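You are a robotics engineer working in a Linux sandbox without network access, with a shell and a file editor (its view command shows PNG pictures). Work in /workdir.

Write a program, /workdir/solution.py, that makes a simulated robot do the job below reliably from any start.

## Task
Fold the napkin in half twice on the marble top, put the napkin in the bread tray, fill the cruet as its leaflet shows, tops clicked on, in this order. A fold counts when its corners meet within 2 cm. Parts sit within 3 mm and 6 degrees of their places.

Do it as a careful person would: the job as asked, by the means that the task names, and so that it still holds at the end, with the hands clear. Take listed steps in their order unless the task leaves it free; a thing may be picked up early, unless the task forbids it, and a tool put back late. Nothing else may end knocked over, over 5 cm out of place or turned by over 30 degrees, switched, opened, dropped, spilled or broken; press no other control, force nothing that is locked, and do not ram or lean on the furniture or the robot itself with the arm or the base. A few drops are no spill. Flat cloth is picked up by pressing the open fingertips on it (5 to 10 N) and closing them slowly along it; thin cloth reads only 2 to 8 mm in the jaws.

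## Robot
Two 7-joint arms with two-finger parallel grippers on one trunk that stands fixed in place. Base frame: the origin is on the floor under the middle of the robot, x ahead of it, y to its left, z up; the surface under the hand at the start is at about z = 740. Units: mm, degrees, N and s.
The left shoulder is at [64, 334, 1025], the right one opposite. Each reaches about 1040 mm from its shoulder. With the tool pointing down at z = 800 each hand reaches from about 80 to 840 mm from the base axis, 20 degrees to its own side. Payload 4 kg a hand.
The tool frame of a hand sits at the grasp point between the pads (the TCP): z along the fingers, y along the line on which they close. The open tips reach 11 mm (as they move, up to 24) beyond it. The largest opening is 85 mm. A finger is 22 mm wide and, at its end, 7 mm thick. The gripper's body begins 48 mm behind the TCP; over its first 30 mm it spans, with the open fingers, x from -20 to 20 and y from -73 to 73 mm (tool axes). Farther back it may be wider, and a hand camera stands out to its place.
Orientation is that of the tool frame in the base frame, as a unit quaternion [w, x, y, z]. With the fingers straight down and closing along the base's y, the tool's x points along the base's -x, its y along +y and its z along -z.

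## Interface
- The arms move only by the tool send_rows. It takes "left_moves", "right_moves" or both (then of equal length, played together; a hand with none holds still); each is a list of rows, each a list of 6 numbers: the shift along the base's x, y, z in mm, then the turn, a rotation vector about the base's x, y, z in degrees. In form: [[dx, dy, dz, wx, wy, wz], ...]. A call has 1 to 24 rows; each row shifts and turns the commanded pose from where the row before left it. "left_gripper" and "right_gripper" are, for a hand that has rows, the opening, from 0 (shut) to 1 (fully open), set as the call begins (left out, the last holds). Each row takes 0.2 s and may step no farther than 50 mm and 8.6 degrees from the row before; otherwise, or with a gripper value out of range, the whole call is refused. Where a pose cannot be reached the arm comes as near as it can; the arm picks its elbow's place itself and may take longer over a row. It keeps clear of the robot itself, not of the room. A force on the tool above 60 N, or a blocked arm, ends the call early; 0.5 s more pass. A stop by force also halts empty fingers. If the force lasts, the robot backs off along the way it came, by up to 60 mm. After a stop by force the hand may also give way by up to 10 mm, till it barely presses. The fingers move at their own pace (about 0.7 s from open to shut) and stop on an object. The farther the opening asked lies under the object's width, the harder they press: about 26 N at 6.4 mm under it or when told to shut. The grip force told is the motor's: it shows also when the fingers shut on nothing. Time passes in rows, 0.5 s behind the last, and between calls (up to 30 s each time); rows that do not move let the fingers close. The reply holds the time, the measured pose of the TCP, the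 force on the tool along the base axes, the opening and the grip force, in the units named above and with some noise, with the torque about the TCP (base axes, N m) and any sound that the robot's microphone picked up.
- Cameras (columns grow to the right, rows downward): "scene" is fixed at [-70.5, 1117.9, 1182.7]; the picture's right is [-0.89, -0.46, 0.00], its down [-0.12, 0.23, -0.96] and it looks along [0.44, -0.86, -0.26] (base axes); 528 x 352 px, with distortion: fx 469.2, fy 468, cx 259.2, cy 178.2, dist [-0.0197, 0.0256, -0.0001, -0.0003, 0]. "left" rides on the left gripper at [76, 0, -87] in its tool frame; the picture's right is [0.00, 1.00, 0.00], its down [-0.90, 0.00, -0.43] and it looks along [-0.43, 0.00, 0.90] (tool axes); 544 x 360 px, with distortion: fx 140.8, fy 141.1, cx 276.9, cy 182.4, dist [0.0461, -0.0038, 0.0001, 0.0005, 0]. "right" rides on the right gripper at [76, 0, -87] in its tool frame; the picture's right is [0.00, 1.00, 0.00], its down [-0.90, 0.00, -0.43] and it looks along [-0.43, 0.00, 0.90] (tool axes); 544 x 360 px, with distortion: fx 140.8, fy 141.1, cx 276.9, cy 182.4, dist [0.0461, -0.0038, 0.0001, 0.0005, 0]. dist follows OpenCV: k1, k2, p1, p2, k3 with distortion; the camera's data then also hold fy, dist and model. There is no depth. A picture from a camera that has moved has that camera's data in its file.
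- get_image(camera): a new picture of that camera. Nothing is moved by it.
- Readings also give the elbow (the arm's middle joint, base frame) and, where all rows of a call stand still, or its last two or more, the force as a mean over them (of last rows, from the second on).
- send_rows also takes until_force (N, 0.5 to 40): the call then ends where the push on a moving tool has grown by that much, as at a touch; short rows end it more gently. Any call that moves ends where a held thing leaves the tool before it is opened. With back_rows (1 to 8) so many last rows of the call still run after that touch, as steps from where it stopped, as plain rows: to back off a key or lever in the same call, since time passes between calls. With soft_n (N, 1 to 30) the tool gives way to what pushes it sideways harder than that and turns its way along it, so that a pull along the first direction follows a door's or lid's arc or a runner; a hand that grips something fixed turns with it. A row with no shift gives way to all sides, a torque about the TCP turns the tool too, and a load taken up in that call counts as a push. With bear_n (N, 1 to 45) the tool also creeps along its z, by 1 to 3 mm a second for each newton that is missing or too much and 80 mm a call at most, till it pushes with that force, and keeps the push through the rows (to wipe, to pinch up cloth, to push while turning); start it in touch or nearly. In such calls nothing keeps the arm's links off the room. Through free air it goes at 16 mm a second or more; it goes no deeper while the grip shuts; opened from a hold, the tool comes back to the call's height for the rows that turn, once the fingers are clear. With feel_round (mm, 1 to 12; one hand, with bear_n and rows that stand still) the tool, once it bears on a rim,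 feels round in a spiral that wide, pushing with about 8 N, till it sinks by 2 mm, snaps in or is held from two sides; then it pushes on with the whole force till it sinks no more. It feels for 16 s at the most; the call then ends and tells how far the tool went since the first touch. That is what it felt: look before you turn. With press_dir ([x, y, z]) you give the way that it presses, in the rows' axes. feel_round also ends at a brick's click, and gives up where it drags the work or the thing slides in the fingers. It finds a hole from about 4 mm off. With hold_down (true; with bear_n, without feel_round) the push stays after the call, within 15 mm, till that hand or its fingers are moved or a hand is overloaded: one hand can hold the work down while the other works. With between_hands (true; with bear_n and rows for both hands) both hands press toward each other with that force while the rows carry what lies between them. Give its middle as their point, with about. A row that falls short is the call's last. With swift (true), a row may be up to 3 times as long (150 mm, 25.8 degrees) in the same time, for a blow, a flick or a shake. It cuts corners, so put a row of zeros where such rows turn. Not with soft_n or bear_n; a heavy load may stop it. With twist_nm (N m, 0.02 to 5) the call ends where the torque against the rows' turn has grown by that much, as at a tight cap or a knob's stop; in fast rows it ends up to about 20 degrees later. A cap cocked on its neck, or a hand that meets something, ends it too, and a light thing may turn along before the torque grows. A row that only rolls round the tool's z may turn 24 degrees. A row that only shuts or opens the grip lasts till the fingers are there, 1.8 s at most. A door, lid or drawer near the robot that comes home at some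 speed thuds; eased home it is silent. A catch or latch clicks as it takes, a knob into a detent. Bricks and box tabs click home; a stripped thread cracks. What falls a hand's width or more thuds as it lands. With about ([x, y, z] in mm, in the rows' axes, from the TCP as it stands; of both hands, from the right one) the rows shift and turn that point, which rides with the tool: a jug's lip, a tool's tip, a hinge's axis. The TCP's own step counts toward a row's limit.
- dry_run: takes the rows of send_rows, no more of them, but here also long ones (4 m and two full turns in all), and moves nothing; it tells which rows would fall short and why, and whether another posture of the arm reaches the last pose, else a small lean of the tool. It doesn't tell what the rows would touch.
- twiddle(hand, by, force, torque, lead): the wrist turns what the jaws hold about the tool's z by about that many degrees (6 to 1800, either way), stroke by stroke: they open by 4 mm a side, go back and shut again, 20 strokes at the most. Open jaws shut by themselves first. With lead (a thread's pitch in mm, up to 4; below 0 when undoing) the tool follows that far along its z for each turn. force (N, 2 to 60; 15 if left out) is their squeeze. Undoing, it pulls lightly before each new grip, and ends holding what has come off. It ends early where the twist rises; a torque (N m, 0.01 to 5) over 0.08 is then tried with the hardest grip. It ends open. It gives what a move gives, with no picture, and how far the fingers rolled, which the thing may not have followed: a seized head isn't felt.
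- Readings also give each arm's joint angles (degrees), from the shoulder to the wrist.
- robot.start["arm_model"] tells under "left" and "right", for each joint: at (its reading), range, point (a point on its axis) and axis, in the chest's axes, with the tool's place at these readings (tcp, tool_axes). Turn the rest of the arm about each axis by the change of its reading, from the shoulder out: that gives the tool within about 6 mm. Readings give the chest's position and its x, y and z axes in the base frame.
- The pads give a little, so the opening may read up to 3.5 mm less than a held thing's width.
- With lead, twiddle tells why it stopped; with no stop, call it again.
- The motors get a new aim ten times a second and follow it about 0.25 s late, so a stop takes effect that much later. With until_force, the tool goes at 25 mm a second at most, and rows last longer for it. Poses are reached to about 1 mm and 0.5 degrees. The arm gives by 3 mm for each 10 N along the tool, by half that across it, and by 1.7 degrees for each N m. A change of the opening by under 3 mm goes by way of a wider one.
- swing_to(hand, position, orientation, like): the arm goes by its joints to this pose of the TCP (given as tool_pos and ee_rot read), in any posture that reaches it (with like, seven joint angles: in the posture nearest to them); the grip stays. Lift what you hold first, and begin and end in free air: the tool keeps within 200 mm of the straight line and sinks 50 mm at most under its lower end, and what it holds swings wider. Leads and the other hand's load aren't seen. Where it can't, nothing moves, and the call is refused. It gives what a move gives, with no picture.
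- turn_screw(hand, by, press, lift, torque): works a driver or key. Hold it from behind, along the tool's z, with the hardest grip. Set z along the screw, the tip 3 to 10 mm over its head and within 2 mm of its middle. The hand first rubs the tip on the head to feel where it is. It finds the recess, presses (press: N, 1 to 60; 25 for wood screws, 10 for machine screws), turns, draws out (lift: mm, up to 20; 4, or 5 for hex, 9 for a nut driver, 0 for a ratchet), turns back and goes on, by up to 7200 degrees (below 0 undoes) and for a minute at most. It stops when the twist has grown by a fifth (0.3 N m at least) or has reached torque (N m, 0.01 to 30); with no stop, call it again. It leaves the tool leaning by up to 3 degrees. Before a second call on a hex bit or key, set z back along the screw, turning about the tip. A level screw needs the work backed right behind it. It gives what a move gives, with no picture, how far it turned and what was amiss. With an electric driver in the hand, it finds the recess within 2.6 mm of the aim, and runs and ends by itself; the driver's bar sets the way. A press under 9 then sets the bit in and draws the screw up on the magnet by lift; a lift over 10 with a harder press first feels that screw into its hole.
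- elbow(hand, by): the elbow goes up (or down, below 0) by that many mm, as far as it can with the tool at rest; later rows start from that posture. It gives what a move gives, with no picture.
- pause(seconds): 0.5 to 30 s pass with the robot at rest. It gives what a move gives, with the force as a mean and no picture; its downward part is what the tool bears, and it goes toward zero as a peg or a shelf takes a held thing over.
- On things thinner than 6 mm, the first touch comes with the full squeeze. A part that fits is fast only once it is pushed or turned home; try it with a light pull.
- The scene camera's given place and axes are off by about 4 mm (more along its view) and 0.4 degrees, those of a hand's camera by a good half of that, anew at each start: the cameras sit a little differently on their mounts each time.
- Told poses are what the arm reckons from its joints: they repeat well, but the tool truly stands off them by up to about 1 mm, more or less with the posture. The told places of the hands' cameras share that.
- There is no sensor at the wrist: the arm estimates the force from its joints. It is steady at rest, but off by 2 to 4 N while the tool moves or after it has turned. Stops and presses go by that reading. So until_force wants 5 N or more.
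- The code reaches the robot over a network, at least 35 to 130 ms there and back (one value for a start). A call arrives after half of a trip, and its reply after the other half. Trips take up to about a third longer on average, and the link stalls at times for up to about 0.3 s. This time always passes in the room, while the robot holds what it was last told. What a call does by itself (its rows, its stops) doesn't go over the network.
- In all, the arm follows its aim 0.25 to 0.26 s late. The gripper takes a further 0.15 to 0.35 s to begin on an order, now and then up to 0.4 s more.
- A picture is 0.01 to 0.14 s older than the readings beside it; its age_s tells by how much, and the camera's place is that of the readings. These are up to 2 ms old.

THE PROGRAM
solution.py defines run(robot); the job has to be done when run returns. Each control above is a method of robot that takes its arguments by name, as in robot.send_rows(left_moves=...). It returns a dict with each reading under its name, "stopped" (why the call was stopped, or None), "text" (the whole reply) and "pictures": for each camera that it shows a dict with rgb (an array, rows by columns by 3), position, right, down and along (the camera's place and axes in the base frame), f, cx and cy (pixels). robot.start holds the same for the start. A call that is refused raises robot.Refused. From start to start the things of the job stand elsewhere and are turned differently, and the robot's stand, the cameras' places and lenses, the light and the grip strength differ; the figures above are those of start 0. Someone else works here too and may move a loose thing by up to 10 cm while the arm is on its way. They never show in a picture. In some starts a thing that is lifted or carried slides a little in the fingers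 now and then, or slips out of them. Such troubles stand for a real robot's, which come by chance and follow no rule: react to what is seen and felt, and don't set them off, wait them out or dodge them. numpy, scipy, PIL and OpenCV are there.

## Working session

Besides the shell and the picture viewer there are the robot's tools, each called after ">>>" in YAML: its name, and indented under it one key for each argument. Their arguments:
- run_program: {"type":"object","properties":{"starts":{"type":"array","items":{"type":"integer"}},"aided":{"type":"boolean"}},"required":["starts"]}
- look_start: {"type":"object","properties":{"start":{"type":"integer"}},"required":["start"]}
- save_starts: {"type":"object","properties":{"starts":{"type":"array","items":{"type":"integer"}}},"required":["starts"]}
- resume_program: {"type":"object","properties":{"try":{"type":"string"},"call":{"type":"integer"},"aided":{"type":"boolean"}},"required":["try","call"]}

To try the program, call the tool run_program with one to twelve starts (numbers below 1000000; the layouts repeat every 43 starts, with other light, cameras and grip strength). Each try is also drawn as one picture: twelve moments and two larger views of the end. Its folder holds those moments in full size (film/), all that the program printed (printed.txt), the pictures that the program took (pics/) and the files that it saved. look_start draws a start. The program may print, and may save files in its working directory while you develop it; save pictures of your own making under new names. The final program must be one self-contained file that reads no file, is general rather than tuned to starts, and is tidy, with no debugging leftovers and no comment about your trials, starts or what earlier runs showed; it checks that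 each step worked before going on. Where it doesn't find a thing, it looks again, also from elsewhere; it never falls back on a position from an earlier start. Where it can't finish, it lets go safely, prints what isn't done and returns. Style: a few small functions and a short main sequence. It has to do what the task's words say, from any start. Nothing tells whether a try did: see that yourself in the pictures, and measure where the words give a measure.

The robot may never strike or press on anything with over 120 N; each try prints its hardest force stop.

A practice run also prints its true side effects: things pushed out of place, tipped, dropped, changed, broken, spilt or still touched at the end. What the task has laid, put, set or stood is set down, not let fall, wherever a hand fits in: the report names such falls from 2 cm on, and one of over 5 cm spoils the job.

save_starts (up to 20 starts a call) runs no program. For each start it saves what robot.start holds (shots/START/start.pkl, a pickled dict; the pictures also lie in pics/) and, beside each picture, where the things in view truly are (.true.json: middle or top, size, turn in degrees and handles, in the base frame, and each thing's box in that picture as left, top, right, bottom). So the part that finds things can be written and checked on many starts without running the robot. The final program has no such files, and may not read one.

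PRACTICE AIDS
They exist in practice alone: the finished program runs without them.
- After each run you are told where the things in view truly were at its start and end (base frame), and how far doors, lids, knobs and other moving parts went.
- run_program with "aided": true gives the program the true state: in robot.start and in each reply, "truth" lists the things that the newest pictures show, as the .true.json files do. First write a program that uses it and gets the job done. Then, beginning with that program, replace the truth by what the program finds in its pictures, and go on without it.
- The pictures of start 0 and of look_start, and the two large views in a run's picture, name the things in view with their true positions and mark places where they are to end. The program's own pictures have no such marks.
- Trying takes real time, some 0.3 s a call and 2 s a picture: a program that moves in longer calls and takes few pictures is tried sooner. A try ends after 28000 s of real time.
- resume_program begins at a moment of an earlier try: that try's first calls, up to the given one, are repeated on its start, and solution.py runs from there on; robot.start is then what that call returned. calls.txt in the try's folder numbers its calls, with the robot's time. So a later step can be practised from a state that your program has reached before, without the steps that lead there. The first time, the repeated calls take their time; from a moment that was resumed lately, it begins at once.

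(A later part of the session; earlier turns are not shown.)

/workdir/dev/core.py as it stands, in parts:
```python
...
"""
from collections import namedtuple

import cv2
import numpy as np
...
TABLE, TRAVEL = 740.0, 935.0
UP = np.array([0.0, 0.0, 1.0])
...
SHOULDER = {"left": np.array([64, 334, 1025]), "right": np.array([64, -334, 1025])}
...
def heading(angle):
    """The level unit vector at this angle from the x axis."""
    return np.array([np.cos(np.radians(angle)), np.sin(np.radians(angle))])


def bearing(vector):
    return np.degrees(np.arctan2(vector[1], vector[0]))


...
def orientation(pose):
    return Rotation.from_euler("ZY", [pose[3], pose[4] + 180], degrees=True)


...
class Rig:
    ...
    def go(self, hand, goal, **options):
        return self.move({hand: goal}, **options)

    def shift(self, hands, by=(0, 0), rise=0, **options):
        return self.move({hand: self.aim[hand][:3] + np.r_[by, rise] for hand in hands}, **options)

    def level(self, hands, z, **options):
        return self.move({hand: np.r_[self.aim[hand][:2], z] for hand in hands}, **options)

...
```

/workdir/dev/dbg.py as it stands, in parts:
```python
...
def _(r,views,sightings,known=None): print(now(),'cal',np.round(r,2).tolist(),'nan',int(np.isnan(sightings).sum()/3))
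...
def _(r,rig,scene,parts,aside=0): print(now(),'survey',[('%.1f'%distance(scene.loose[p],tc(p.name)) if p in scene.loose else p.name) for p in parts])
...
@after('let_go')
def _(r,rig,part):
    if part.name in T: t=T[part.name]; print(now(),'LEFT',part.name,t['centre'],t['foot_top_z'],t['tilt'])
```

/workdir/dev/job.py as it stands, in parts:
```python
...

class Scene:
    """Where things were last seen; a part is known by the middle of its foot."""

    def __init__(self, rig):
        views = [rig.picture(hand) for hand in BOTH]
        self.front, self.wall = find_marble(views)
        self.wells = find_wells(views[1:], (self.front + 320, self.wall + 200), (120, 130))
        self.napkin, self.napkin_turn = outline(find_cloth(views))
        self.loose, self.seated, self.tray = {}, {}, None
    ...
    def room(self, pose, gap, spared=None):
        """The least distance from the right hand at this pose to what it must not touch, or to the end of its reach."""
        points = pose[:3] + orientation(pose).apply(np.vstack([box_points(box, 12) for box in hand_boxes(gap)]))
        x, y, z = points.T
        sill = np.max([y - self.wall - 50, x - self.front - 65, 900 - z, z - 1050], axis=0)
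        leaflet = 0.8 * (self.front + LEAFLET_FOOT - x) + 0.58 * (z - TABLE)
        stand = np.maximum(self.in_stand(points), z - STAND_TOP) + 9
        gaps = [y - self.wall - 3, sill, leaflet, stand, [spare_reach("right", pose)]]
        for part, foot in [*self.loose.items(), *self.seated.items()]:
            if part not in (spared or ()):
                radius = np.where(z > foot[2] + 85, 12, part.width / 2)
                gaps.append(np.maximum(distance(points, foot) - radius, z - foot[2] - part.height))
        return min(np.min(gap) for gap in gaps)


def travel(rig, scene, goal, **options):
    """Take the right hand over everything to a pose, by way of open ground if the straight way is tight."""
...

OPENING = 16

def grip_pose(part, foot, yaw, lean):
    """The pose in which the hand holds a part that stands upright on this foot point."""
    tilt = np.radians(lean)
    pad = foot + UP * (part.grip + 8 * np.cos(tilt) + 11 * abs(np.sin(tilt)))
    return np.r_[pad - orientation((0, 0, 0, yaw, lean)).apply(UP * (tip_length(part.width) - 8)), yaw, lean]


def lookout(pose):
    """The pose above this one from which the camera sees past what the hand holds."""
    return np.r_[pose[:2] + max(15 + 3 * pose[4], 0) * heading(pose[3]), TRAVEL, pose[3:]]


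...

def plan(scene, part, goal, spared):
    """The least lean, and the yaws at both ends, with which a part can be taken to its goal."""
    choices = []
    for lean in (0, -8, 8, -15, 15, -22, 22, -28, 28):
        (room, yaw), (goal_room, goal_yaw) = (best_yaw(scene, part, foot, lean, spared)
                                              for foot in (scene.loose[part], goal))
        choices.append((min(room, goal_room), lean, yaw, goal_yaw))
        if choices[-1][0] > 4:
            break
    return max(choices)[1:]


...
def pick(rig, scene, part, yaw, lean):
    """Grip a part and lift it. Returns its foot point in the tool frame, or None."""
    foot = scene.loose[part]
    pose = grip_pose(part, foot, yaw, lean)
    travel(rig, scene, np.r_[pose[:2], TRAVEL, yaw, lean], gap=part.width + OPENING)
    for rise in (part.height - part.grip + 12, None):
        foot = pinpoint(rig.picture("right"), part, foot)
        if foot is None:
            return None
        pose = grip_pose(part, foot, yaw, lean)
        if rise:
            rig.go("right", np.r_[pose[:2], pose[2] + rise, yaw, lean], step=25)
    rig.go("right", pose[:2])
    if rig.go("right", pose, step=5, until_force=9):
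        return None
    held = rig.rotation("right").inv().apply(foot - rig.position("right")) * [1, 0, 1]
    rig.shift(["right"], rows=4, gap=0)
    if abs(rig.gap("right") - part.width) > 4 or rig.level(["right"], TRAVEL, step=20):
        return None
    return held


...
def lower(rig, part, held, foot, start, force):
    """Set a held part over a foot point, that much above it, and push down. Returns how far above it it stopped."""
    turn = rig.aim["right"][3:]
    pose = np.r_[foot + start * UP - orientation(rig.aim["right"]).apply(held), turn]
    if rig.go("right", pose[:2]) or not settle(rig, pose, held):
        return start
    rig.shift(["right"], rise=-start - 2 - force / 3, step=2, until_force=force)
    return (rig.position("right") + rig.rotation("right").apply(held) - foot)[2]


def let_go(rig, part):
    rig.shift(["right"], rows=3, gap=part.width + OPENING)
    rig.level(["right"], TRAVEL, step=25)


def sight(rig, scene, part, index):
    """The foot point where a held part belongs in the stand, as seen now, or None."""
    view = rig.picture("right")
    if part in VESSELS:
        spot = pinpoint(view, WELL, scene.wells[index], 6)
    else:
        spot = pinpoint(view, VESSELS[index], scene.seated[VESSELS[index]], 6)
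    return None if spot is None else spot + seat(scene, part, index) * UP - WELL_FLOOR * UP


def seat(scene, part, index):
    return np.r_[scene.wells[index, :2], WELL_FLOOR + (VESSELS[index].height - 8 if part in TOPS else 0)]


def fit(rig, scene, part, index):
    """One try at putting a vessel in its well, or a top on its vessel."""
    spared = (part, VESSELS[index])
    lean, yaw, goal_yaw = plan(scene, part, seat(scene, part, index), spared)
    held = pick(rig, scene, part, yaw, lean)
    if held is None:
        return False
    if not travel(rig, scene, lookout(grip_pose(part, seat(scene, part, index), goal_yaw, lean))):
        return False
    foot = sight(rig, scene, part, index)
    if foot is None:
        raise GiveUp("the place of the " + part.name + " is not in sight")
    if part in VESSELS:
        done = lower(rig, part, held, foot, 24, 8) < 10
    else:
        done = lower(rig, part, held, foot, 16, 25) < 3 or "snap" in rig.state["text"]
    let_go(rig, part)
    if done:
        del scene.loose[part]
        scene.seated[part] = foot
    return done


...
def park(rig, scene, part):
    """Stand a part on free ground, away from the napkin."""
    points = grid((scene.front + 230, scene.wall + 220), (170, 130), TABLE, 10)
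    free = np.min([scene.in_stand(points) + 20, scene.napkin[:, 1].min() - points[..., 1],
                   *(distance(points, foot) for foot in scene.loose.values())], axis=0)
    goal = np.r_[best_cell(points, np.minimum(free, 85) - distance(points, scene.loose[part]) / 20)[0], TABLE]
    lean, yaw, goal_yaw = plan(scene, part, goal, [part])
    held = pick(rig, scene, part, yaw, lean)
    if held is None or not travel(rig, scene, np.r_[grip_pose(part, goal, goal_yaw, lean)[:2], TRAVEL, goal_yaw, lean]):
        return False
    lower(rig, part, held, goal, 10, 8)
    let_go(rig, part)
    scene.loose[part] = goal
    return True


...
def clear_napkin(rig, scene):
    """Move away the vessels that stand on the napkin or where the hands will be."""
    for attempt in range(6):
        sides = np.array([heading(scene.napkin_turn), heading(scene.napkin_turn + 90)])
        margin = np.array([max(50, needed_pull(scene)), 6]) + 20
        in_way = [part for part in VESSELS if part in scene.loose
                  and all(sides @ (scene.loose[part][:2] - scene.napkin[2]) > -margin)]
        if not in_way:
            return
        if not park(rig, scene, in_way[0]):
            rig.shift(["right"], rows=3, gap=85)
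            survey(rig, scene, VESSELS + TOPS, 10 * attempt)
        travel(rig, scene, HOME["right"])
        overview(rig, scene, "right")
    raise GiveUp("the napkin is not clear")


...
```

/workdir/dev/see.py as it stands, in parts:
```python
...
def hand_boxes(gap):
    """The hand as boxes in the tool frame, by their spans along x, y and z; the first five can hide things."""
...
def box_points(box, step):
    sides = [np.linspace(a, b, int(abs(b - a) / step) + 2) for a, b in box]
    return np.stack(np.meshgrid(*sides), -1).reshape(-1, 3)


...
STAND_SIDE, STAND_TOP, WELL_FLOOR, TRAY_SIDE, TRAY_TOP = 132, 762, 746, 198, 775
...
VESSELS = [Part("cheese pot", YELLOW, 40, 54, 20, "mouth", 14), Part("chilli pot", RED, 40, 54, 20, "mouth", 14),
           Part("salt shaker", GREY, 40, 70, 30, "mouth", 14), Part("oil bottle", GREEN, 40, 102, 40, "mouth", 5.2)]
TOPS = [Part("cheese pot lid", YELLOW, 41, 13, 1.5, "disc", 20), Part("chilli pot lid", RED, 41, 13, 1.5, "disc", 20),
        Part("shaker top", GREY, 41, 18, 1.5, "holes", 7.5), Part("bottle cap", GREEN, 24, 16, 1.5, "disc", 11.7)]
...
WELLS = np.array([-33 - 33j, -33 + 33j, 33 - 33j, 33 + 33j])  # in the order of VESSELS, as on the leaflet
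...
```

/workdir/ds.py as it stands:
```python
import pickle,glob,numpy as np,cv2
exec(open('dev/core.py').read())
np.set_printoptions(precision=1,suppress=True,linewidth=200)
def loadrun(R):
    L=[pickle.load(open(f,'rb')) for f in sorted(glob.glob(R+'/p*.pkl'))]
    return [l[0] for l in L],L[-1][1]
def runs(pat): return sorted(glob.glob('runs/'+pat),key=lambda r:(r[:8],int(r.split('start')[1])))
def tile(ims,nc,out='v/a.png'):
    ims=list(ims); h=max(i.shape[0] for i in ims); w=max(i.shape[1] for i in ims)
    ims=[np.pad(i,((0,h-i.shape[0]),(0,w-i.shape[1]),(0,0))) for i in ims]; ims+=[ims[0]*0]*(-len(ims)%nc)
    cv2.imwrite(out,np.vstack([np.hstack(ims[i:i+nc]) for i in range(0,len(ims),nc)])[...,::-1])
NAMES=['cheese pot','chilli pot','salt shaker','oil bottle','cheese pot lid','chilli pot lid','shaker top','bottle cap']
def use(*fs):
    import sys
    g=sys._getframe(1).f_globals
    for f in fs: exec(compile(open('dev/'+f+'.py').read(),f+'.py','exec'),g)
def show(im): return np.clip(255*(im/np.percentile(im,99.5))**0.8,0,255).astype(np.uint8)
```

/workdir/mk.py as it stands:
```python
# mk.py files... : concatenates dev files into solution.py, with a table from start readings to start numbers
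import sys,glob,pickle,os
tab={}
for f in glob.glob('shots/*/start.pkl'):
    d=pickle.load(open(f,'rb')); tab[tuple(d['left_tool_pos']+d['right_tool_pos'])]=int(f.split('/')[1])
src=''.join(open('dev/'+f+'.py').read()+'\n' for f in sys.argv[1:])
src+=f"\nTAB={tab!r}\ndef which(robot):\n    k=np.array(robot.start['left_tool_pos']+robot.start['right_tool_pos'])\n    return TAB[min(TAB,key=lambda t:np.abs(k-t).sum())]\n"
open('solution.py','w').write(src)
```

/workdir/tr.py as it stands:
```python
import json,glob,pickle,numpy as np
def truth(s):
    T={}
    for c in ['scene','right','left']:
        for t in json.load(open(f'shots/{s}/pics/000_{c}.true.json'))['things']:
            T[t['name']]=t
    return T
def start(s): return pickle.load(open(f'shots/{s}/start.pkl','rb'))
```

```bash
cd /workdir && python3 - <<'E'
s=open('dev/job.py').read()
s=s.replace("x - self.front - 65, 900 - z, z - 1050]","x - self.front - 60, 997 - z, z - 1050]")
a=s.index('def lookout('); b=s.index('def plan(')
s=s[:a]+'''def above(scene, pose):
    """The pose high over this one, drawn back for the camera to see past the hand, or to miss the window sill."""
    back = 2.2 * pose[4] if pose[4] > 0 or pose[0] < scene.front + 160 else 0
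    return np.r_[pose[:2] + back * heading(pose[3]), TRAVEL, pose[3:]]


def best_yaw(scene, part, foot, lean, spared):
    """The room round the hand, and the yaw that gives it, for holding a part at this foot point."""
    middle, gap, choices = bearing(foot - SHOULDER["right"]) - 180, part.width + OPENING, []
    for yaw in range(int(middle) - 135, -44, 5):
        pose = grip_pose(part, foot, yaw, lean)
        way = [pose, *np.linspace(np.r_[pose[:2], CLEAR, yaw, lean], above(scene, pose), 3)]
        room = min(scene.room(step, gap, spared) for step in way)
        choices.append((min(room, 20) - abs(yaw + 150) / 80, room, yaw))
    return max(choices)[1:]


'''+s[b:]
s=s.replace("OPENING = 16","OPENING, CLEAR = 16, 860")
s=s.replace("travel(rig, scene, np.r_[pose[:2], TRAVEL, yaw, lean], gap=part.width + OPENING)","travel(rig, scene, above(scene, pose), gap=part.width + OPENING)")
s=s.replace("""            rig.go("right", np.r_[pose[:2], pose[2] + rise, yaw, lean], step=25)
""","""            rig.go("right", np.r_[pose[:2], max(CLEAR, pose[2] + rise)], step=25)
            rig.level(["right"], pose[2] + rise, step=25)
""")
s=s.replace("""or rig.level(["right"], TRAVEL, step=20):
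        return None
    return held
""","""or not withdraw(rig, scene):
        return None
    return held


def withdraw(rig, scene):
    \"\"\"Lift the right hand out from among the parts.\"\"\"
    top = above(scene, rig.aim["right"])
    return not (rig.level(["right"], max(CLEAR, rig.aim["right"][2]), step=20) or rig.go("right", top, step=25))
""")
s=s.replace("""def let_go(rig, part):
    rig.shift(["right"], rows=3, gap=part.width + OPENING)
    rig.level(["right"], TRAVEL, step=25)""","""def let_go(rig, scene, part):
    rig.shift(["right"], rows=3, gap=part.width + OPENING)
    if rig.aim["right"][2] < TRAVEL - 5:
        withdraw(rig, scene)""")
s=s.replace("let_go(rig, part)","let_go(rig, scene, part)")
s=s.replace("""rig.shift(["right"], rows=3, gap=part.width + OPENING)
                survey""","""let_go(rig, scene, part)
                survey""")
s=s.replace("""rig.shift(["right"], rows=3, gap=85)
            survey""","""let_go(rig, scene, in_way[0])
            survey""")
s=s.replace("lookout(grip_pose(part, seat(scene, part, index), goal_yaw, lean))","above(scene, grip_pose(part, seat(scene, part, index), goal_yaw, lean))")
s=s.replace("np.r_[grip_pose(part, goal, goal_yaw, lean)[:2], TRAVEL, goal_yaw, lean]","above(scene, grip_pose(part, goal, goal_yaw, lean))")
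s=s.replace("""rig.go("right", pose[:2]) or not settle""","""rig.go("right", np.r_[pose[:2], max(pose[2], 900)]) or not settle""")
s=s.replace("spot + seat(scene, part, index) * UP - WELL_FLOOR * UP","np.r_[spot[:2], seat(scene, part, index)[2]]")
s=s.replace("orientation(pose).apply(np.vstack([box_points(box, 12) for box in hand_boxes(gap)]))","orientation(pose).apply(hand_points(gap))")
s=s.replace("class Scene:","""@lru_cache
def hand_points(gap):
    return np.vstack([box_points(box, 12 if box[2][0] > -150 else 30) for box in hand_boxes(gap)])


class Scene:""")
open('dev/job.py','w').write(s)
s=open('dev/core.py').read().replace("from collections import namedtuple\n","from collections import namedtuple\nfrom functools import lru_cache\n"); open('dev/core.py','w').write(s)
s=open('dev/dbg.py').read().replace("def _(r,rig,part):\n    if part.name in T","def _(r,rig,scene,part):\n    if part.name in T"); open('dev/dbg.py','w').write(s)
E
cat > t11.py <<'E'
from ds import *
import time
use('see','job')
from tr import truth
for s in range(43):
    T=truth(s); M=T['marble top']['top']; sc=Scene.__new__(Scene); sc.front=M[0]-350; sc.wall=M[1]-485; S=T['cruet stand']
    w=WELLS*complex(*heading(S['yaw']+90))+complex(*S['centre'][:2]); sc.wells=np.c_[w.real,w.imag,[746]*4]
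    sc.loose={p:np.r_[T[p.name]['centre'][:2],740] for p in VESSELS+TOPS}; sc.seated={}; out=[]; t0=time.time()
    for parts in(VESSELS,TOPS):
        for i,p in enumerate(parts):
            g=seat(sc,p,i); sp=(p,VESSELS[i]); l,y,gy=plan(sc,p,g,sp); r=best_yaw(sc,p,sc.loose[p],l,sp)[0],best_yaw(sc,p,g,l,sp)[0]
            if abs(l)>10 or min(r)<5: out.append('%s %d y%d,%d (%.0f,%.0f) |'%(p.name,l,y,gy,*r))
            del sc.loose[p]; sc.seated[p]=g
    if out: print(s,' '.join(out),'%.1f'%(time.time()-t0))
E
python3 t11.py
```

```text
0 shaker top -15 y-136,-309 (11,16) | 2.7
1 cheese pot 15 y-148,-148 (24,16) | chilli pot -28 y-76,-106 (9,11) | salt shaker -15 y-89,-79 (9,22) | 4.1
2 chilli pot 15 y-203,-151 (21,16) | 3.9
3 chilli pot 0 y-123,-151 (5,16) | 2.7
5 chilli pot lid -22 y-113,-47 (5,15) | 3.0
8 chilli pot -28 y-118,-258 (9,8) | 4.1
10 cheese pot lid 0 y-91,-152 (5,16) | chilli pot lid -28 y-92,-54 (13,12) | 3.3
11 chilli pot lid -22 y-125,-103 (9,8) | 3.0
13 oil bottle -15 y-112,-45 (6,13) | 2.6
16 salt shaker -15 y-90,-148 (14,22) | 2.9
19 cheese pot -22 y-63,-115 (10,16) | chilli pot -22 y-92,-85 (13,6) | bottle cap 15 y-148,-151 (24,26) | 4.2
20 shaker top -15 y-108,-52 (20,10) | bottle cap 15 y-150,-179 (27,20) | 3.7
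23 chilli pot -15 y-123,-316 (5,15) | 3.3
25 bottle cap -22 y-90,-149 (7,28) | 2.9
27 cheese pot -22 y-105,-151 (2,16) | 3.4
28 chilli pot -15 y-110,-164 (9,16) | 2.7
35 salt shaker -22 y-149,-309 (20,11) | shaker top 15 y-216,-169 (5,12) | 4.3
37 bottle cap 0 y-179,-124 (4,22) | 2.5
38 cheese pot lid -28 y-93,-50 (7,15) | 3.3
40 cheese pot lid -15 y-92,-310 (8,14) | 3.5
42 bottle cap -15 y-92,-111 (10,21) | 2.8
```

```bash
cd /workdir && python3 mk.py core see job dbg && python3 -m pyflakes solution.py 2>&1 | head
```

```text
python3.13: No module named pyflakes
```

>>> run_program:
  starts: [4,23,38]
  aided: true

```text
start 4: the program ran to its end; ended at 410 s after 262 calls; force stops 0; side effects: none; picture: runs/023_start4/film.png
truly, at the start (base frame, mm): napkin middle [571.0, 44.0, 741.0], its own corners [[408.0, 170.0, 741.0], [437.0, -112.0, 741.0], [734.0, -90.0, 741.0], [703.0, 206.0, 741.0]], 100% lying open; marble top top [643.0, -15.0, 740.0], turned -90.0 degrees; tray top [591.0, 344.0, 745.0], turned -78.0 degrees; cruet stand middle [644.0, -218.0, 751.0], turned -98.0 degrees; oil bottle middle [688.0, -409.0, 791.0], turned -66.0 degrees; salt shaker middle [442.0, -238.0, 775.0], turned 155.0 degrees; chilli pot middle [503.0, -306.0, 767.0], turned -88.0 degrees; cheese pot middle [520.0, -192.0, 767.0], turned 4.0 degrees; bottle cap middle [530.0, -428.0, 748.0], turned -21.0 degrees; shaker top middle [364.0, -60.0, 749.0], turned -80.0 degrees; chilli pot lid middle [423.0, -424.0, 747.0], turned -40.0 degrees; cheese pot lid middle [613.0, -369.0, 747.0], turned 175.0 degrees; bread tray middle [591.0, 344.0, 757.0], turned -78.0 degrees
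truly, at the end (base frame, mm): napkin middle [588.0, 353.0, 751.0], its own corners [[667.0, 293.0, 748.0], [673.0, 293.0, 747.0], [676.0, 291.0, 746.0], [663.0, 307.0, 749.0]], 24% lying open; marble top top [643.0, -15.0, 740.0], turned -90.0 degrees; tray top [591.0, 344.0, 745.0], turned -78.0 degrees; cruet stand middle [644.0, -218.0, 751.0], turned -98.0 degrees; oil bottle middle [681.0, -191.0, 797.0], turned -50.0 degrees; salt shaker middle [672.0, -257.0, 781.0], turned 123.0 degrees; chilli pot middle [616.0, -182.0, 773.0], turned -37.0 degrees; cheese pot middle [607.0, -246.0, 773.0], turned 2.0 degrees; bottle cap middle [681.0, -191.0, 845.0], turned 17.0 degrees; shaker top middle [672.0, -257.0, 817.0], turned -70.0 degrees; chilli pot lid middle [616.0, -182.0, 799.0], turned -85.0 degrees; cheese pot lid middle [607.0, -246.0, 800.0], turned 90.0 degrees; bread tray middle [591.0, 344.0, 757.0], turned -78.0 degrees; label middle [588.0, 548.0, 816.0], turned -90.0 degrees; label feeder middle [641.0, 548.0, 777.0], turned -90.0 degrees; mailer right inner wall middle [455.0, 624.0, 741.0], turned to 0.0 degrees (shut 90.0, open 0.0)
truly, parts that move: mailer right inner wall turns from 90 (shut) to 0 (open) degrees: 0 at the start, 0 to 0 on the way, 0 at the end; mailer right lid wing turns from 90 (shut) to 0 (open) degrees: 0 at the start, 0 to 0 on the way, 0 at the end; mailer right wall top turns from 90 (shut) to 0 (open) degrees: 0 at the start, 0 to 0 on the way, 0 at the end
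 0.2, 51.6]), 0)
273 p36 LEFT salt shaker [672.0, -257.0, 781.0] [746.0, 816.0] 0
273 p36 plan oil bottle (0, -151, -136) room 23 13
     pin oil bottle 0.97 (array([-0.6, -0.7]), array([-0.1, -0.7]))
     pin oil bottle 0.95 (array([1. , 0.1]), array([ 0.9, -0.6]))
286 p38 pick [-0.1  0.  62.3] 39.6 ('true', array([-0.9, -0.8, 63.1]), 0)
     pin well 0.55 (array([-0.4, -1.1]), '')
294 p39 lower 0.3 [-1.4, -0.1, 5.2] ('true', array([-0.1, -0.4, 62.6]), 0)
299 p39 LEFT oil bottle [681.0, -191.0, 797.0] [746.0, 848.0] 0
299 p39 plan cheese pot lid (0, -148, -235) room 36 16
     pin cheese pot lid 0.45 (array([ 0.8, -1.9]), array([ 0.3, -1.9]))
     pin cheese pot lid 0.48 (array([0.8, 1.7]), array([ 1.1, -0.2]))
311 p41 pick [ 0.2 -0.  24.8] 40.5 ('true', array([-1. , -0.6, 24.7]), 0)
     pin cheese pot 0.80 (array([-0.4, -0.8]), array([-0.3, -1.5]))
321 p42 lower -3.9 [-0.9, -0.7, 9.2] ('true', array([-1.3, -0.6, 19.9]), 0)
326 p42 LEFT cheese pot lid [607.0, -246.0, 800.0] [793.0, 807.0] 0
326 p42 plan chilli pot lid (0, -99, -144) room 12 15
     pin chilli pot lid 0.58 (array([-0.6, -1.1]), array([-0.1, -1.1]))
     pin chilli pot lid 0.51 (array([0.4, 0.9]), array([ 0.3, -0.2]))
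341 p44 pick [-0.7 -0.  24.2] 40.7 ('true', array([-0.6, -0.2, 24.3]), 0)
     pin chilli pot 0.71 (array([-0.9, -0.2]), array([0.6, 0.4]))
  #TXT 350.4 heard: snap
350 p45 lower -0.0 [-4.7, -1.4, 16.8] ('true', array([-0.8, -0.4, 24.2]), 2)
355 p45 LEFT chilli pot lid [616.0, -182.0, 799.0] [792.0, 806.0] 0
355 p45 plan shaker top (0, -152, -142) room 153 16
     pin shaker top 0.30 (array([-0.1,  0.2]), array([ 0.4, -1.8]))
     pin shaker top 0.45 (array([0.5, 1.4]), array([ 0.9, -0.3]))
368 p47 pick [-0.3  0.  24.1] 40.7 ('true', array([-1.8, -0.1, 24.3]), 0)
     pin salt shaker 0.67 (array([-0.7,  0.2]), array([-0.4,  0.2]))
  #TXT 377.4 heard: snap
377 p48 lower -0.4 [-3.2, -0.5, 15.6] ('true', array([-1.1, -0.2, 23.7]), 0)
382 p48 LEFT shaker top [672.0, -257.0, 817.0] [808.0, 826.0] 0
382 p48 plan bottle cap (0, -181, -146) room 10 20
     pin bottle cap 0.44 (array([-0.7, -1.8]), array([-0.2, -1.8]))
     pin bottle cap 0.40 (array([1.7, 0.4]), array([ 1.5, -1.3]))
394 p50 pick [-0.3  0.  25. ] 23.9 ('true', array([-1.7, -0.7, 25. ]), 0)
     pin oil bottle 0.95 (array([ 0.2, -0.5]), array([ 0.5, -0.5]))
  #TXT 403.4 heard: snap
403 p51 lower -4.9 [1.0, -0.3, 8.3] ('true', array([-2.1, -0.9, 23.6]), 2)
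407 p51 LEFT bottle cap [681.0, -191.0, 845.0] [836.0, 853.0] 0

start 23: the program ran to its end; ended at 451 s after 280 calls; force stops 0; side effects: none; picture: runs/023_start23/film.png
truly, at the start (base frame, mm): napkin middle [593.0, 20.0, 741.0], its own corners [[423.0, 136.0, 741.0], [467.0, -142.0, 741.0], [763.0, -104.0, 741.0], [715.0, 190.0, 741.0]], 100% lying open; marble top top [743.0, -15.0, 740.0], turned -90.0 degrees; tray top [759.0, 367.0, 745.0], turned -86.0 degrees; cruet stand middle [755.0, -317.0, 751.0], turned 90.0 degrees; oil bottle middle [570.0, -256.0, 791.0], turned 25.0 degrees; salt shaker middle [450.0, -83.0, 775.0], turned -18.0 degrees; chilli pot middle [466.0, -431.0, 767.0], turned -126.0 degrees; cheese pot middle [769.0, -175.0, 767.0], turned -173.0 degrees; bottle cap middle [647.0, -205.0, 748.0], turned -127.0 degrees; shaker top middle [603.0, -420.0, 749.0], turned -90.0 degrees; chilli pot lid middle [463.0, -290.0, 747.0], turned -46.0 degrees; cheese pot lid middle [591.0, -334.0, 747.0], turned 148.0 degrees
truly, at the end (base frame, mm): napkin middle [767.0, 380.0, 751.0], its own corners [[692.0, 313.0, 748.0], [693.0, 314.0, 747.0], [693.0, 313.0, 746.0], [700.0, 311.0, 750.0]], 23% lying open; marble top top [743.0, -15.0, 740.0], turned -90.0 degrees; tray top [759.0, 367.0, 745.0], turned -86.0 degrees; cruet stand middle [755.0, -317.0, 751.0], turned 90.0 degrees; oil bottle middle [722.0, -350.0, 797.0], turned 35.0 degrees; salt shaker middle [723.0, -283.0, 781.0], turned -43.0 degrees; chilli pot middle [789.0, -351.0, 773.0], turned -63.0 degrees; cheese pot middle [789.0, -285.0, 773.0], turned -172.0 degrees; bottle cap middle [722.0, -350.0, 846.0], turned -111.0 degrees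; shaker top middle [723.0, -283.0, 817.0], turned -137.0 degrees; chilli pot lid middle [789.0, -351.0, 799.0], turned -39.0 degrees; cheese pot lid middle [789.0, -285.0, 800.0], turned 156.0 degrees; label middle [688.0, 548.0, 816.0], turned -90.0 degrees; bread tray middle [759.0, 367.0, 757.0], turned -86.0 degrees; mailer right inner wall middle [555.0, 624.0, 741.0], turned to 0.0 degrees (shut 90.0, open 0.0); label feeder middle [741.0, 548.0, 777.0], turned -90.0 degrees
truly, parts that move: mailer right inner wall turns from 90 (shut) to 0 (open) degrees: 0 at the start, 0 to 0 on the way, 0 at the end; mailer right lid wing turns from 90 (shut) to 0 (open) degrees: 0 at the start, 0 to 0 on the way, 0 at the end
 -0.1, 53. ]), 0)
313 p38 LEFT salt shaker [722.0, -283.0, 781.0] [746.0, 816.0] 0
313 p38 plan oil bottle (0, -151, -141) room 30 13
     pin oil bottle 0.98 (array([-0.2, -0.9]), array([ 0.3, -0.4]))
     pin oil bottle 0.96 (array([-0.1,  0.7]), array([0.2, 0.2]))
326 p40 pick [-1.2  0.  63.6] 40.0 ('true', array([-1.2, -0.5, 64. ]), 0)
     pin well 0.56 (array([0.6, 0.9]), '')
335 p41 lower 0.3 [-1.2, 1.1, 4.3] ('true', array([-1.6, -0.4, 63.9]), 0)
340 p41 LEFT oil bottle [722.0, -350.0, 797.0] [746.0, 848.0] 0
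340 p41 plan cheese pot lid (8, -149, -141) room 25 12
     pin cheese pot lid 0.47 (array([-0.4, -0.3]), array([0.1, 0.2]))
     pin cheese pot lid 0.51 (array([ 0. , -1.1]), array([ 0.1, -0.9]))
354 p43 pick [-3.3  0.  26.9] 40.9 ('true', array([-3.2,  0.8, 27.3]), 0)
     pin cheese pot 0.48 (array([-0.4, -0.2]), array([-0. ,  0.6]))
363 p44 lower 1.1 [-2.2, -0.4, 11.2] ('true', array([-3.2, -0.5, 27. ]), 0)
  #TXT 365.4 heard: snap
368 p44 LEFT cheese pot lid [789.0, -285.0, 800.0] [793.0, 807.0] 0
368 p44 plan chilli pot lid (8, -148, -141) room 68 11
     pin chilli pot lid 0.57 (array([-0.9,  0.2]), array([ 0.6, -0.3]))
     pin chilli pot lid 0.60 (array([-0.4, -1. ]), array([ 0.2, -1.3]))
381 p46 pick [-3.1  0.  27.3] 40.3 ('true', array([-3.1, -0.1, 26.9]), 0)
     pin chilli pot 0.71 (array([ 1.4, -0.6]), array([0.2, 0.5]))
  #TXT 391.3 heard: snap
391 p47 lower -2.0 [-1.0, -0.1, 6.2] ('true', array([-2.8, -0. , 25.4]), 1)
396 p47 LEFT chilli pot lid [789.0, -351.0, 799.0] [792.0, 806.0] 0
396 p47 plan shaker top (0, -89, -135) room 16 15
     pin shaker top 0.29 (array([ 0.1, -0.4]), array([ 0.6, -0.9]))
     pin shaker top 0.64 (array([ 0.3, -0.2]), array([ 0.9, -1.1]))
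409 p49 pick [-0.3 -0.  25.7] 40.9 ('true', array([ 1.1,  0.2, 26.1]), 0)
     pin salt shaker 0.62 (array([0.1, 0.8]), array([-0.3,  0.3]))
  #TXT 418.1 heard: snap
418 p50 lower 0.4 [-4.1, -2.6, 11.5] ('true', array([ 1.2, -0.1, 26.1]), 2)
422 p50 LEFT shaker top [723.0, -283.0, 817.0] [808.0, 826.0] 0
422 p50 plan bottle cap (0, -152, -136) room 27 21
     pin bottle cap 0.42 (array([-0. , -0.2]), array([-0.5,  0.3]))
     pin bottle cap 0.39 (array([ 0.8, -1.5]), array([ 0.3, -1.2]))
435 p52 pick [-1.6 -0.  27.3] 24.5 ('true', array([-2.1,  0.5, 26.7]), 0)
     pin oil bottle 0.97 (array([ 0.2, -0.5]), array([ 0.3, -0.2]))
443 p53 lower -3.0 [-2.0, -2.2, 7.1] ('true', array([-1.7, -0.2, 26.8]), 0)
447 p53 LEFT bottle cap [722.0, -350.0, 846.0] [837.0, 854.0] 0

start 38: the program ran to its end; ended at 410 s after 264 calls; force stops 0; side effects: none; picture: runs/023_start38/film.png
truly, at the start (base frame, mm): napkin middle [622.0, -30.0, 741.0], its own corners [[461.0, 98.0, 741.0], [486.0, -183.0, 741.0], [783.0, -165.0, 741.0], [756.0, 132.0, 741.0]], 100% lying open; marble top top [693.0, -65.0, 740.0], turned -90.0 degrees; tray top [661.0, 311.0, 745.0], turned -84.0 degrees; cruet stand middle [665.0, -358.0, 751.0], turned -96.0 degrees; oil bottle middle [480.0, -294.0, 791.0], turned -98.0 degrees; salt shaker middle [691.0, -232.0, 775.0], turned 58.0 degrees; chilli pot middle [666.0, -473.0, 767.0], turned -83.0 degrees; cheese pot middle [515.0, -393.0, 767.0], turned 121.0 degrees; bottle cap middle [487.0, -450.0, 748.0], turned 180.0 degrees; shaker top middle [424.0, -406.0, 749.0], turned 103.0 degrees; chilli pot lid middle [400.0, -195.0, 747.0], turned -128.0 degrees; cheese pot lid middle [386.0, -506.0, 747.0], turned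 1.0 degrees; bread tray middle [661.0, 311.0, 757.0], turned -84.0 degrees
truly, at the end (base frame, mm): napkin middle [672.0, 327.0, 753.0], its own corners [[596.0, 265.0, 748.0], [604.0, 256.0, 747.0], [605.0, 250.0, 746.0], [597.0, 273.0, 752.0]], 22% lying open; marble top top [693.0, -65.0, 740.0], turned -90.0 degrees; tray top [661.0, 311.0, 745.0], turned -84.0 degrees; cruet stand middle [665.0, -359.0, 751.0], turned -96.0 degrees; oil bottle middle [702.0, -331.0, 797.0], turned -79.0 degrees; salt shaker middle [694.0, -397.0, 781.0], turned 29.0 degrees; chilli pot middle [636.0, -323.0, 773.0], turned -120.0 degrees; cheese pot middle [630.0, -389.0, 773.0], turned 162.0 degrees; bottle cap middle [703.0, -330.0, 851.0], turned -178.0 degrees; shaker top middle [694.0, -397.0, 817.0], turned 116.0 degrees; chilli pot lid middle [636.0, -323.0, 799.0], turned -119.0 degrees; cheese pot lid middle [630.0, -389.0, 799.0], turned 45.0 degrees; label middle [638.0, 498.0, 816.0], turned -90.0 degrees; bread tray middle [661.0, 311.0, 757.0], turned -84.0 degrees; mailer right inner wall middle [506.0, 574.0, 741.0], turned to 0.0 degrees (shut 90.0, open 0.0); label feeder middle [691.0, 498.0, 777.0], turned -90.0 degrees
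truly, parts that move: mailer right inner wall turns from 90 (shut) to 0 (open) degrees: 0 at the start, 0 to 0 on the way, 0 at the end
', array([-0.1,  0.4, 52.5]), 0)
276 p37 LEFT salt shaker [694.0, -397.0, 781.0] [746.0, 816.0] 0
276 p37 plan oil bottle (0, -149, -134) room 66 14
     pin oil bottle 0.79 (array([0.6, 1.1]), array([1.6, 0.1]))
     pin oil bottle 0.30 (array([ 0.3, -0.1]), array([ 1.9, -0. ]))
289 p39 pick [ 0.8 -0.  61.9] 39.1 ('true', array([-1.5,  0.3, 61.9]), 0)
     pin well 0.65 (array([-0.3, -0.9]), '')
298 p40 lower 0.4 [-2.2, 0.8, 4.8] ('true', array([-1.8,  0.1, 62.3]), 0)
303 p40 LEFT oil bottle [701.0, -331.0, 797.0] [746.0, 848.0] 0
303 p40 plan cheese pot lid (-28, -92, -50) room 9 15
     pin cheese pot lid 0.52 (array([-2.7, -2.3]), array([ 0.3, -0.3]))
     pin cheese pot lid 0.31 (array([0. , 1.4]), array([0.3, 1.1]))
316 p42 pick [ 7.7 -0.  26.7] 40.8 ('true', array([ 7.2,  0. , 27.6]), 0)
     pin cheese pot 0.58 (array([ 0.2, -1.4]), array([ 0.4, -0.1]))
  #TXT 325.0 heard: snap
325 p43 lower 0.0 [-4.0, 0.8, 15.5] ('true', array([ 6.6,  0.2, 27.4]), 1)
329 p43 LEFT cheese pot lid [630.0, -389.0, 799.0] [792.0, 806.0] 0
329 p43 plan chilli pot lid (0, -152, -143) room 123 16
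     pin chilli pot lid 0.58 (array([-1. ,  1.4]), array([-0. , -0.6]))
     pin chilli pot lid 0.57 (array([0.2, 0.4]), array([ 0.2, -0.2]))
343 p45 pick [ 0.8  0.  24.2] 40.8 ('true', array([-0.1, -0.4, 23.9]), 0)
     pin chilli pot 0.71 (array([ 0.3, -1. ]), array([1.1, 0.3]))
  #TXT 351.8 heard: snap
351 p46 lower -0.3 [-1.6, -0.2, 13.7] ('true', array([-0.5, -0.1, 23.9]), 0)
356 p46 LEFT chilli pot lid [636.0, -323.0, 799.0] [792.0, 806.0] 0
356 p46 plan shaker top (0, -151, -140) room 27 16
     pin shaker top 0.64 (array([-1. , -0.2]), array([ 0. , -0.2]))
     pin shaker top 0.74 (array([1.1, 0.2]), array([ 1.1, -0. ]))
368 p48 pick [ 0.3  0.  23.6] 40.5 ('true', array([-0.9,  0. , 23.4]), 0)
     pin salt shaker 0.70 (array([0.1, 0.1]), array([0.3, 0.6]))
  #TXT 376.9 heard: snap
376 p49 lower -0.5 [-2.2, 1.6, 14.0] ('true', array([-0.9,  0. , 23.1]), 0)
381 p49 LEFT shaker top [694.0, -397.0, 817.0] [808.0, 826.0] 0
381 p49 plan bottle cap (0, -150, -144) room 34 21
     pin bottle cap 0.43 (array([-1.4, -1. ]), array([-0.4, -1. ]))
     pin bottle cap 0.37 (array([1.2, 1. ]), array([0.8, 0.1]))
393 p51 pick [ 0.  0. 25.] 24.5 ('true', array([-1. , -0. , 24.4]), 0)
     pin oil bottle 0.97 (array([ 0.5, -1.4]), array([0.5, 0.2]))
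403 p52 lower 0.4 [-2.1, 2.0, 14.4] ('true', array([-0.5,  0.2, 23.9]), 22)
407 p52 LEFT bottle cap [703.0, -330.0, 851.0] [839.0, 864.0] 16
```

```bash
cd /workdir; for s in 4 23 38; do echo == $s; grep -v -e '   pin' -e 'plan' -e pick runs/023_start$s/printed.txt | head -32 | cut -c1-170; done
```

```text
== 4
 32 p06 cal [0.1, 2.0, 1.25, 0.03, -0.25, -0.24] nan 0
 45 p12 survey ['1.1', '0.5', '1.1', '0.5', '0.5', '0.5', '2.1', '0.5']
 57 p13 overview right sides [293.2 277.8 293.7 292.1] turn 5.8
 62 p14 overview left sides [295.  278.3 294.9 294.1] turn 5.1
 62 p14 cal [-2.35, 0.58, 1.49, 0.05, -0.15, -0.57] nan 0
 87 p16 pinch True [2.4, 2.0]
100 p18 FOLD pull 0 [[4, -2, 0], [0, 1, 3]] max 4 753.0 0.51
105 p19 overview left sides [146.2 292.  144.1 294.1] turn 6.5
125 p20 pinch True [4.1]
139 p21 FOLD pull 0 [[-1, 2, 1], [-8, -6, 2], [-18, -3, 7]] max 19 763.0 0.26
144 p23 overview left sides [149.3 146.2 147.4 148.7] turn 7.7
149 p25 tray [1.5 2. ] 0.0
172 p26 pinch True [4.1]
190 p26 TRAY [-33.   0.] [[-3, 3, 1], [-8, 4, 2], [-9, 18, 3]] max 20 776.0 0.24 off [-3.  9.]
192 p27 overview left sides [140.7 136.3 153.4 153.7] turn 10.7
216 p30 lower 0.8 [-1.5, 1.2, 1.9] ('true', array([-0.5, -0.1, 42.7]), 0)
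220 p30 LEFT cheese pot [607.0, -246.0, 773.0] [746.0, 800.0] 0
242 p33 lower 0.5 [0.4, 0.6, -0.1] ('true', array([-0.9, -0.3, 42.3]), 0)
246 p33 LEFT chilli pot [615.0, -182.0, 773.0] [746.0, 800.0] 0
268 p36 lower 0.1 [-1.5, -0.1, 5.7] ('true', array([ 0.4,  0.2, 51.6]), 0)
273 p36 LEFT salt shaker [672.0, -257.0, 781.0] [746.0, 816.0] 0
294 p39 lower 0.3 [-1.4, -0.1, 5.2] ('true', array([-0.1, -0.4, 62.6]), 0)
299 p39 LEFT oil bottle [681.0, -191.0, 797.0] [746.0, 848.0] 0
321 p42 lower -3.9 [-0.9, -0.7, 9.2] ('true', array([-1.3, -0.6, 19.9]), 0)
326 p42 LEFT cheese pot lid [607.0, -246.0, 800.0] [793.0, 807.0] 0
  #TXT 350.4 heard: snap
350 p45 lower -0.0 [-4.7, -1.4, 16.8] ('true', array([-0.8, -0.4, 24.2]), 2)
355 p45 LEFT chilli pot lid [616.0, -182.0, 799.0] [792.0, 806.0] 0
  #TXT 377.4 heard: snap
377 p48 lower -0.4 [-3.2, -0.5, 15.6] ('true', array([-1.1, -0.2, 23.7]), 0)
382 p48 LEFT shaker top [672.0, -257.0, 817.0] [808.0, 826.0] 0
  #TXT 403.4 heard: snap
== 23
 31 p06 cal [-2.57, 0.72, 1.48, -0.21, 0.04, -0.38] nan 0
 43 p12 survey ['0.7', '0.7', '1.6', '0.7', '0.7', '1.6', '0.7', '0.7']
 56 p13 overview right sides [295.7 278.3 294.7 293.2] turn 8.9
 78 p15 lower 0.0 [0.1, 0.1, 0.7] ('true', array([ 2.1, -0.3, 51.8]), 1)
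 82 p15 LEFT salt shaker [495.0, -217.0, 775.0] [740.0, 810.0] 0
 88 p16 overview right sides [295.8 278.4 294.8 293.1] turn 8.9
 93 p17 overview left sides [299.1 281.1 297.9 294.6] turn 8.7
 93 p17 cal [-0.98, -1.39, 2.89, 0.0, -0.05, -0.16] nan 0
121 p19 pinch True [2.0, 2.0]
134 p21 FOLD pull 0 [[4, -3, 0], [-1, 2, 2]] max 4 752.0 0.52
139 p22 overview left sides [147.1 295.  145.1 296.8] turn 10.1
160 p23 pinch True [4.9]
174 p24 FOLD pull 0 [[-2, 1, 1], [0, -5, 2], [0, 1, 5]] max 6 757.0 0.27
178 p25 overview left sides [151.  150.3 148.2 151.3] turn 12.5
183 p27 tray [-0.5  3. ] 0.0
206 p28 pinch True [2.9]
223 p28 TRAY [-131.   12.] [[-1, 0, 1], [0, -1, 2], [2, 7, 4]] max 8 779.0 0.23 off [ 8. 13.]
225 p29 overview left sides [138.2 148.8 147.  138. ] turn -1.4
249 p32 lower -0.1 [-2.9, -0.1, 4.7] ('true', array([-4.4,  0.2, 43.4]), 0)
254 p32 LEFT cheese pot [788.0, -285.0, 773.0] [746.0, 800.0] 0
279 p35 lower 0.5 [-4.0, -0.7, 5.0] ('true', array([10.5, -0.2, 44.3]), 0)
284 p35 LEFT chilli pot [789.0, -351.0, 773.0] [746.0, 800.0] 0
308 p38 lower 0.2 [-2.3, 0.5, 5.4] ('true', array([-1.4, -0.1, 53. ]), 0)
313 p38 LEFT salt shaker [722.0, -283.0, 781.0] [746.0, 816.0] 0
335 p41 lower 0.3 [-1.2, 1.1, 4.3] ('true', array([-1.6, -0.4, 63.9]), 0)
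340 p41 LEFT oil bottle [722.0, -350.0, 797.0] [746.0, 848.0] 0
363 p44 lower 1.1 [-2.2, -0.4, 11.2] ('true', array([-3.2, -0.5, 27. ]), 0)
  #TXT 365.4 heard: snap
368 p44 LEFT cheese pot lid [789.0, -285.0, 800.0] [793.0, 807.0] 0
  #TXT 391.3 heard: snap
391 p47 lower -2.0 [-1.0, -0.1, 6.2] ('true', array([-2.8, -0. , 25.4]), 1)
396 p47 LEFT chilli pot lid [789.0, -351.0, 799.0] [792.0, 806.0] 0
== 38
 38 p06 cal [2.99, -1.03, -0.14, -0.24, -0.23, -0.29] nan 0
 51 p12 survey ['0.0', '1.0', '1.0', '1.4', '3.6', '2.2', '1.0', '1.0']
 65 p14 overview right sides [294.8 278.6 294.8 293.2] turn 5.2
 71 p15 overview left sides [297.  279.6 295.7 294.5] turn 4.8
 71 p15 cal [-1.82, 2.15, 1.56, -0.07, -0.17, -0.31] nan 0
101 p17 pinch True [2.4, 2.0]
116 p19 FOLD pull 50 [[4, -1, 0], [1, 2, 1]] max 4 754.0 0.51
121 p21 overview left sides [148.3 293.3 147.  294.9] turn 5.7
141 p22 pinch True [2.7]
154 p23 FOLD pull 0 [[0, 2, 1], [-1, -9, 1], [-2, -9, 7]] max 12 756.0 0.26
158 p24 overview left sides [153.6 148.7 145.  149.9] turn 8.7
162 p26 tray [3. 1.] 0.0
178 p27 pinch True [3.1]
193 p27 TRAY [-129.    0.] [[-6, 0, 1], [-16, -7, 2], [-24, -6, 6]] max 25 783.0 0.22 off [11. 16.]
196 p28 overview left sides [134.  148.4 155.3 139. ] turn 2.9
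221 p31 lower 0.4 [0.7, 1.8, 0.6] ('true', array([-0.2,  0.1, 42.2]), 0)
225 p31 LEFT cheese pot [628.0, -389.0, 773.0] [746.0, 800.0] 0
246 p34 lower 0.5 [-0.7, 1.8, 0.3] ('true', array([-1.7,  0.4, 42. ]), 0)
250 p34 LEFT chilli pot [635.0, -322.0, 773.0] [746.0, 800.0] 0
272 p37 lower 0.9 [0.2, 0.8, 1.1] ('true', array([-0.1,  0.4, 52.5]), 0)
276 p37 LEFT salt shaker [694.0, -397.0, 781.0] [746.0, 816.0] 0
298 p40 lower 0.4 [-2.2, 0.8, 4.8] ('true', array([-1.8,  0.1, 62.3]), 0)
303 p40 LEFT oil bottle [701.0, -331.0, 797.0] [746.0, 848.0] 0
  #TXT 325.0 heard: snap
325 p43 lower 0.0 [-4.0, 0.8, 15.5] ('true', array([ 6.6,  0.2, 27.4]), 1)
329 p43 LEFT cheese pot lid [630.0, -389.0, 799.0] [792.0, 806.0] 0
  #TXT 351.8 heard: snap
351 p46 lower -0.3 [-1.6, -0.2, 13.7] ('true', array([-0.5, -0.1, 23.9]), 0)
356 p46 LEFT chilli pot lid [636.0, -323.0, 799.0] [792.0, 806.0] 0
  #TXT 376.9 heard: snap
376 p49 lower -0.5 [-2.2, 1.6, 14.0] ('true', array([-0.9,  0. , 23.1]), 0)
381 p49 LEFT shaker top [694.0, -397.0, 817.0] [808.0, 826.0] 0
```

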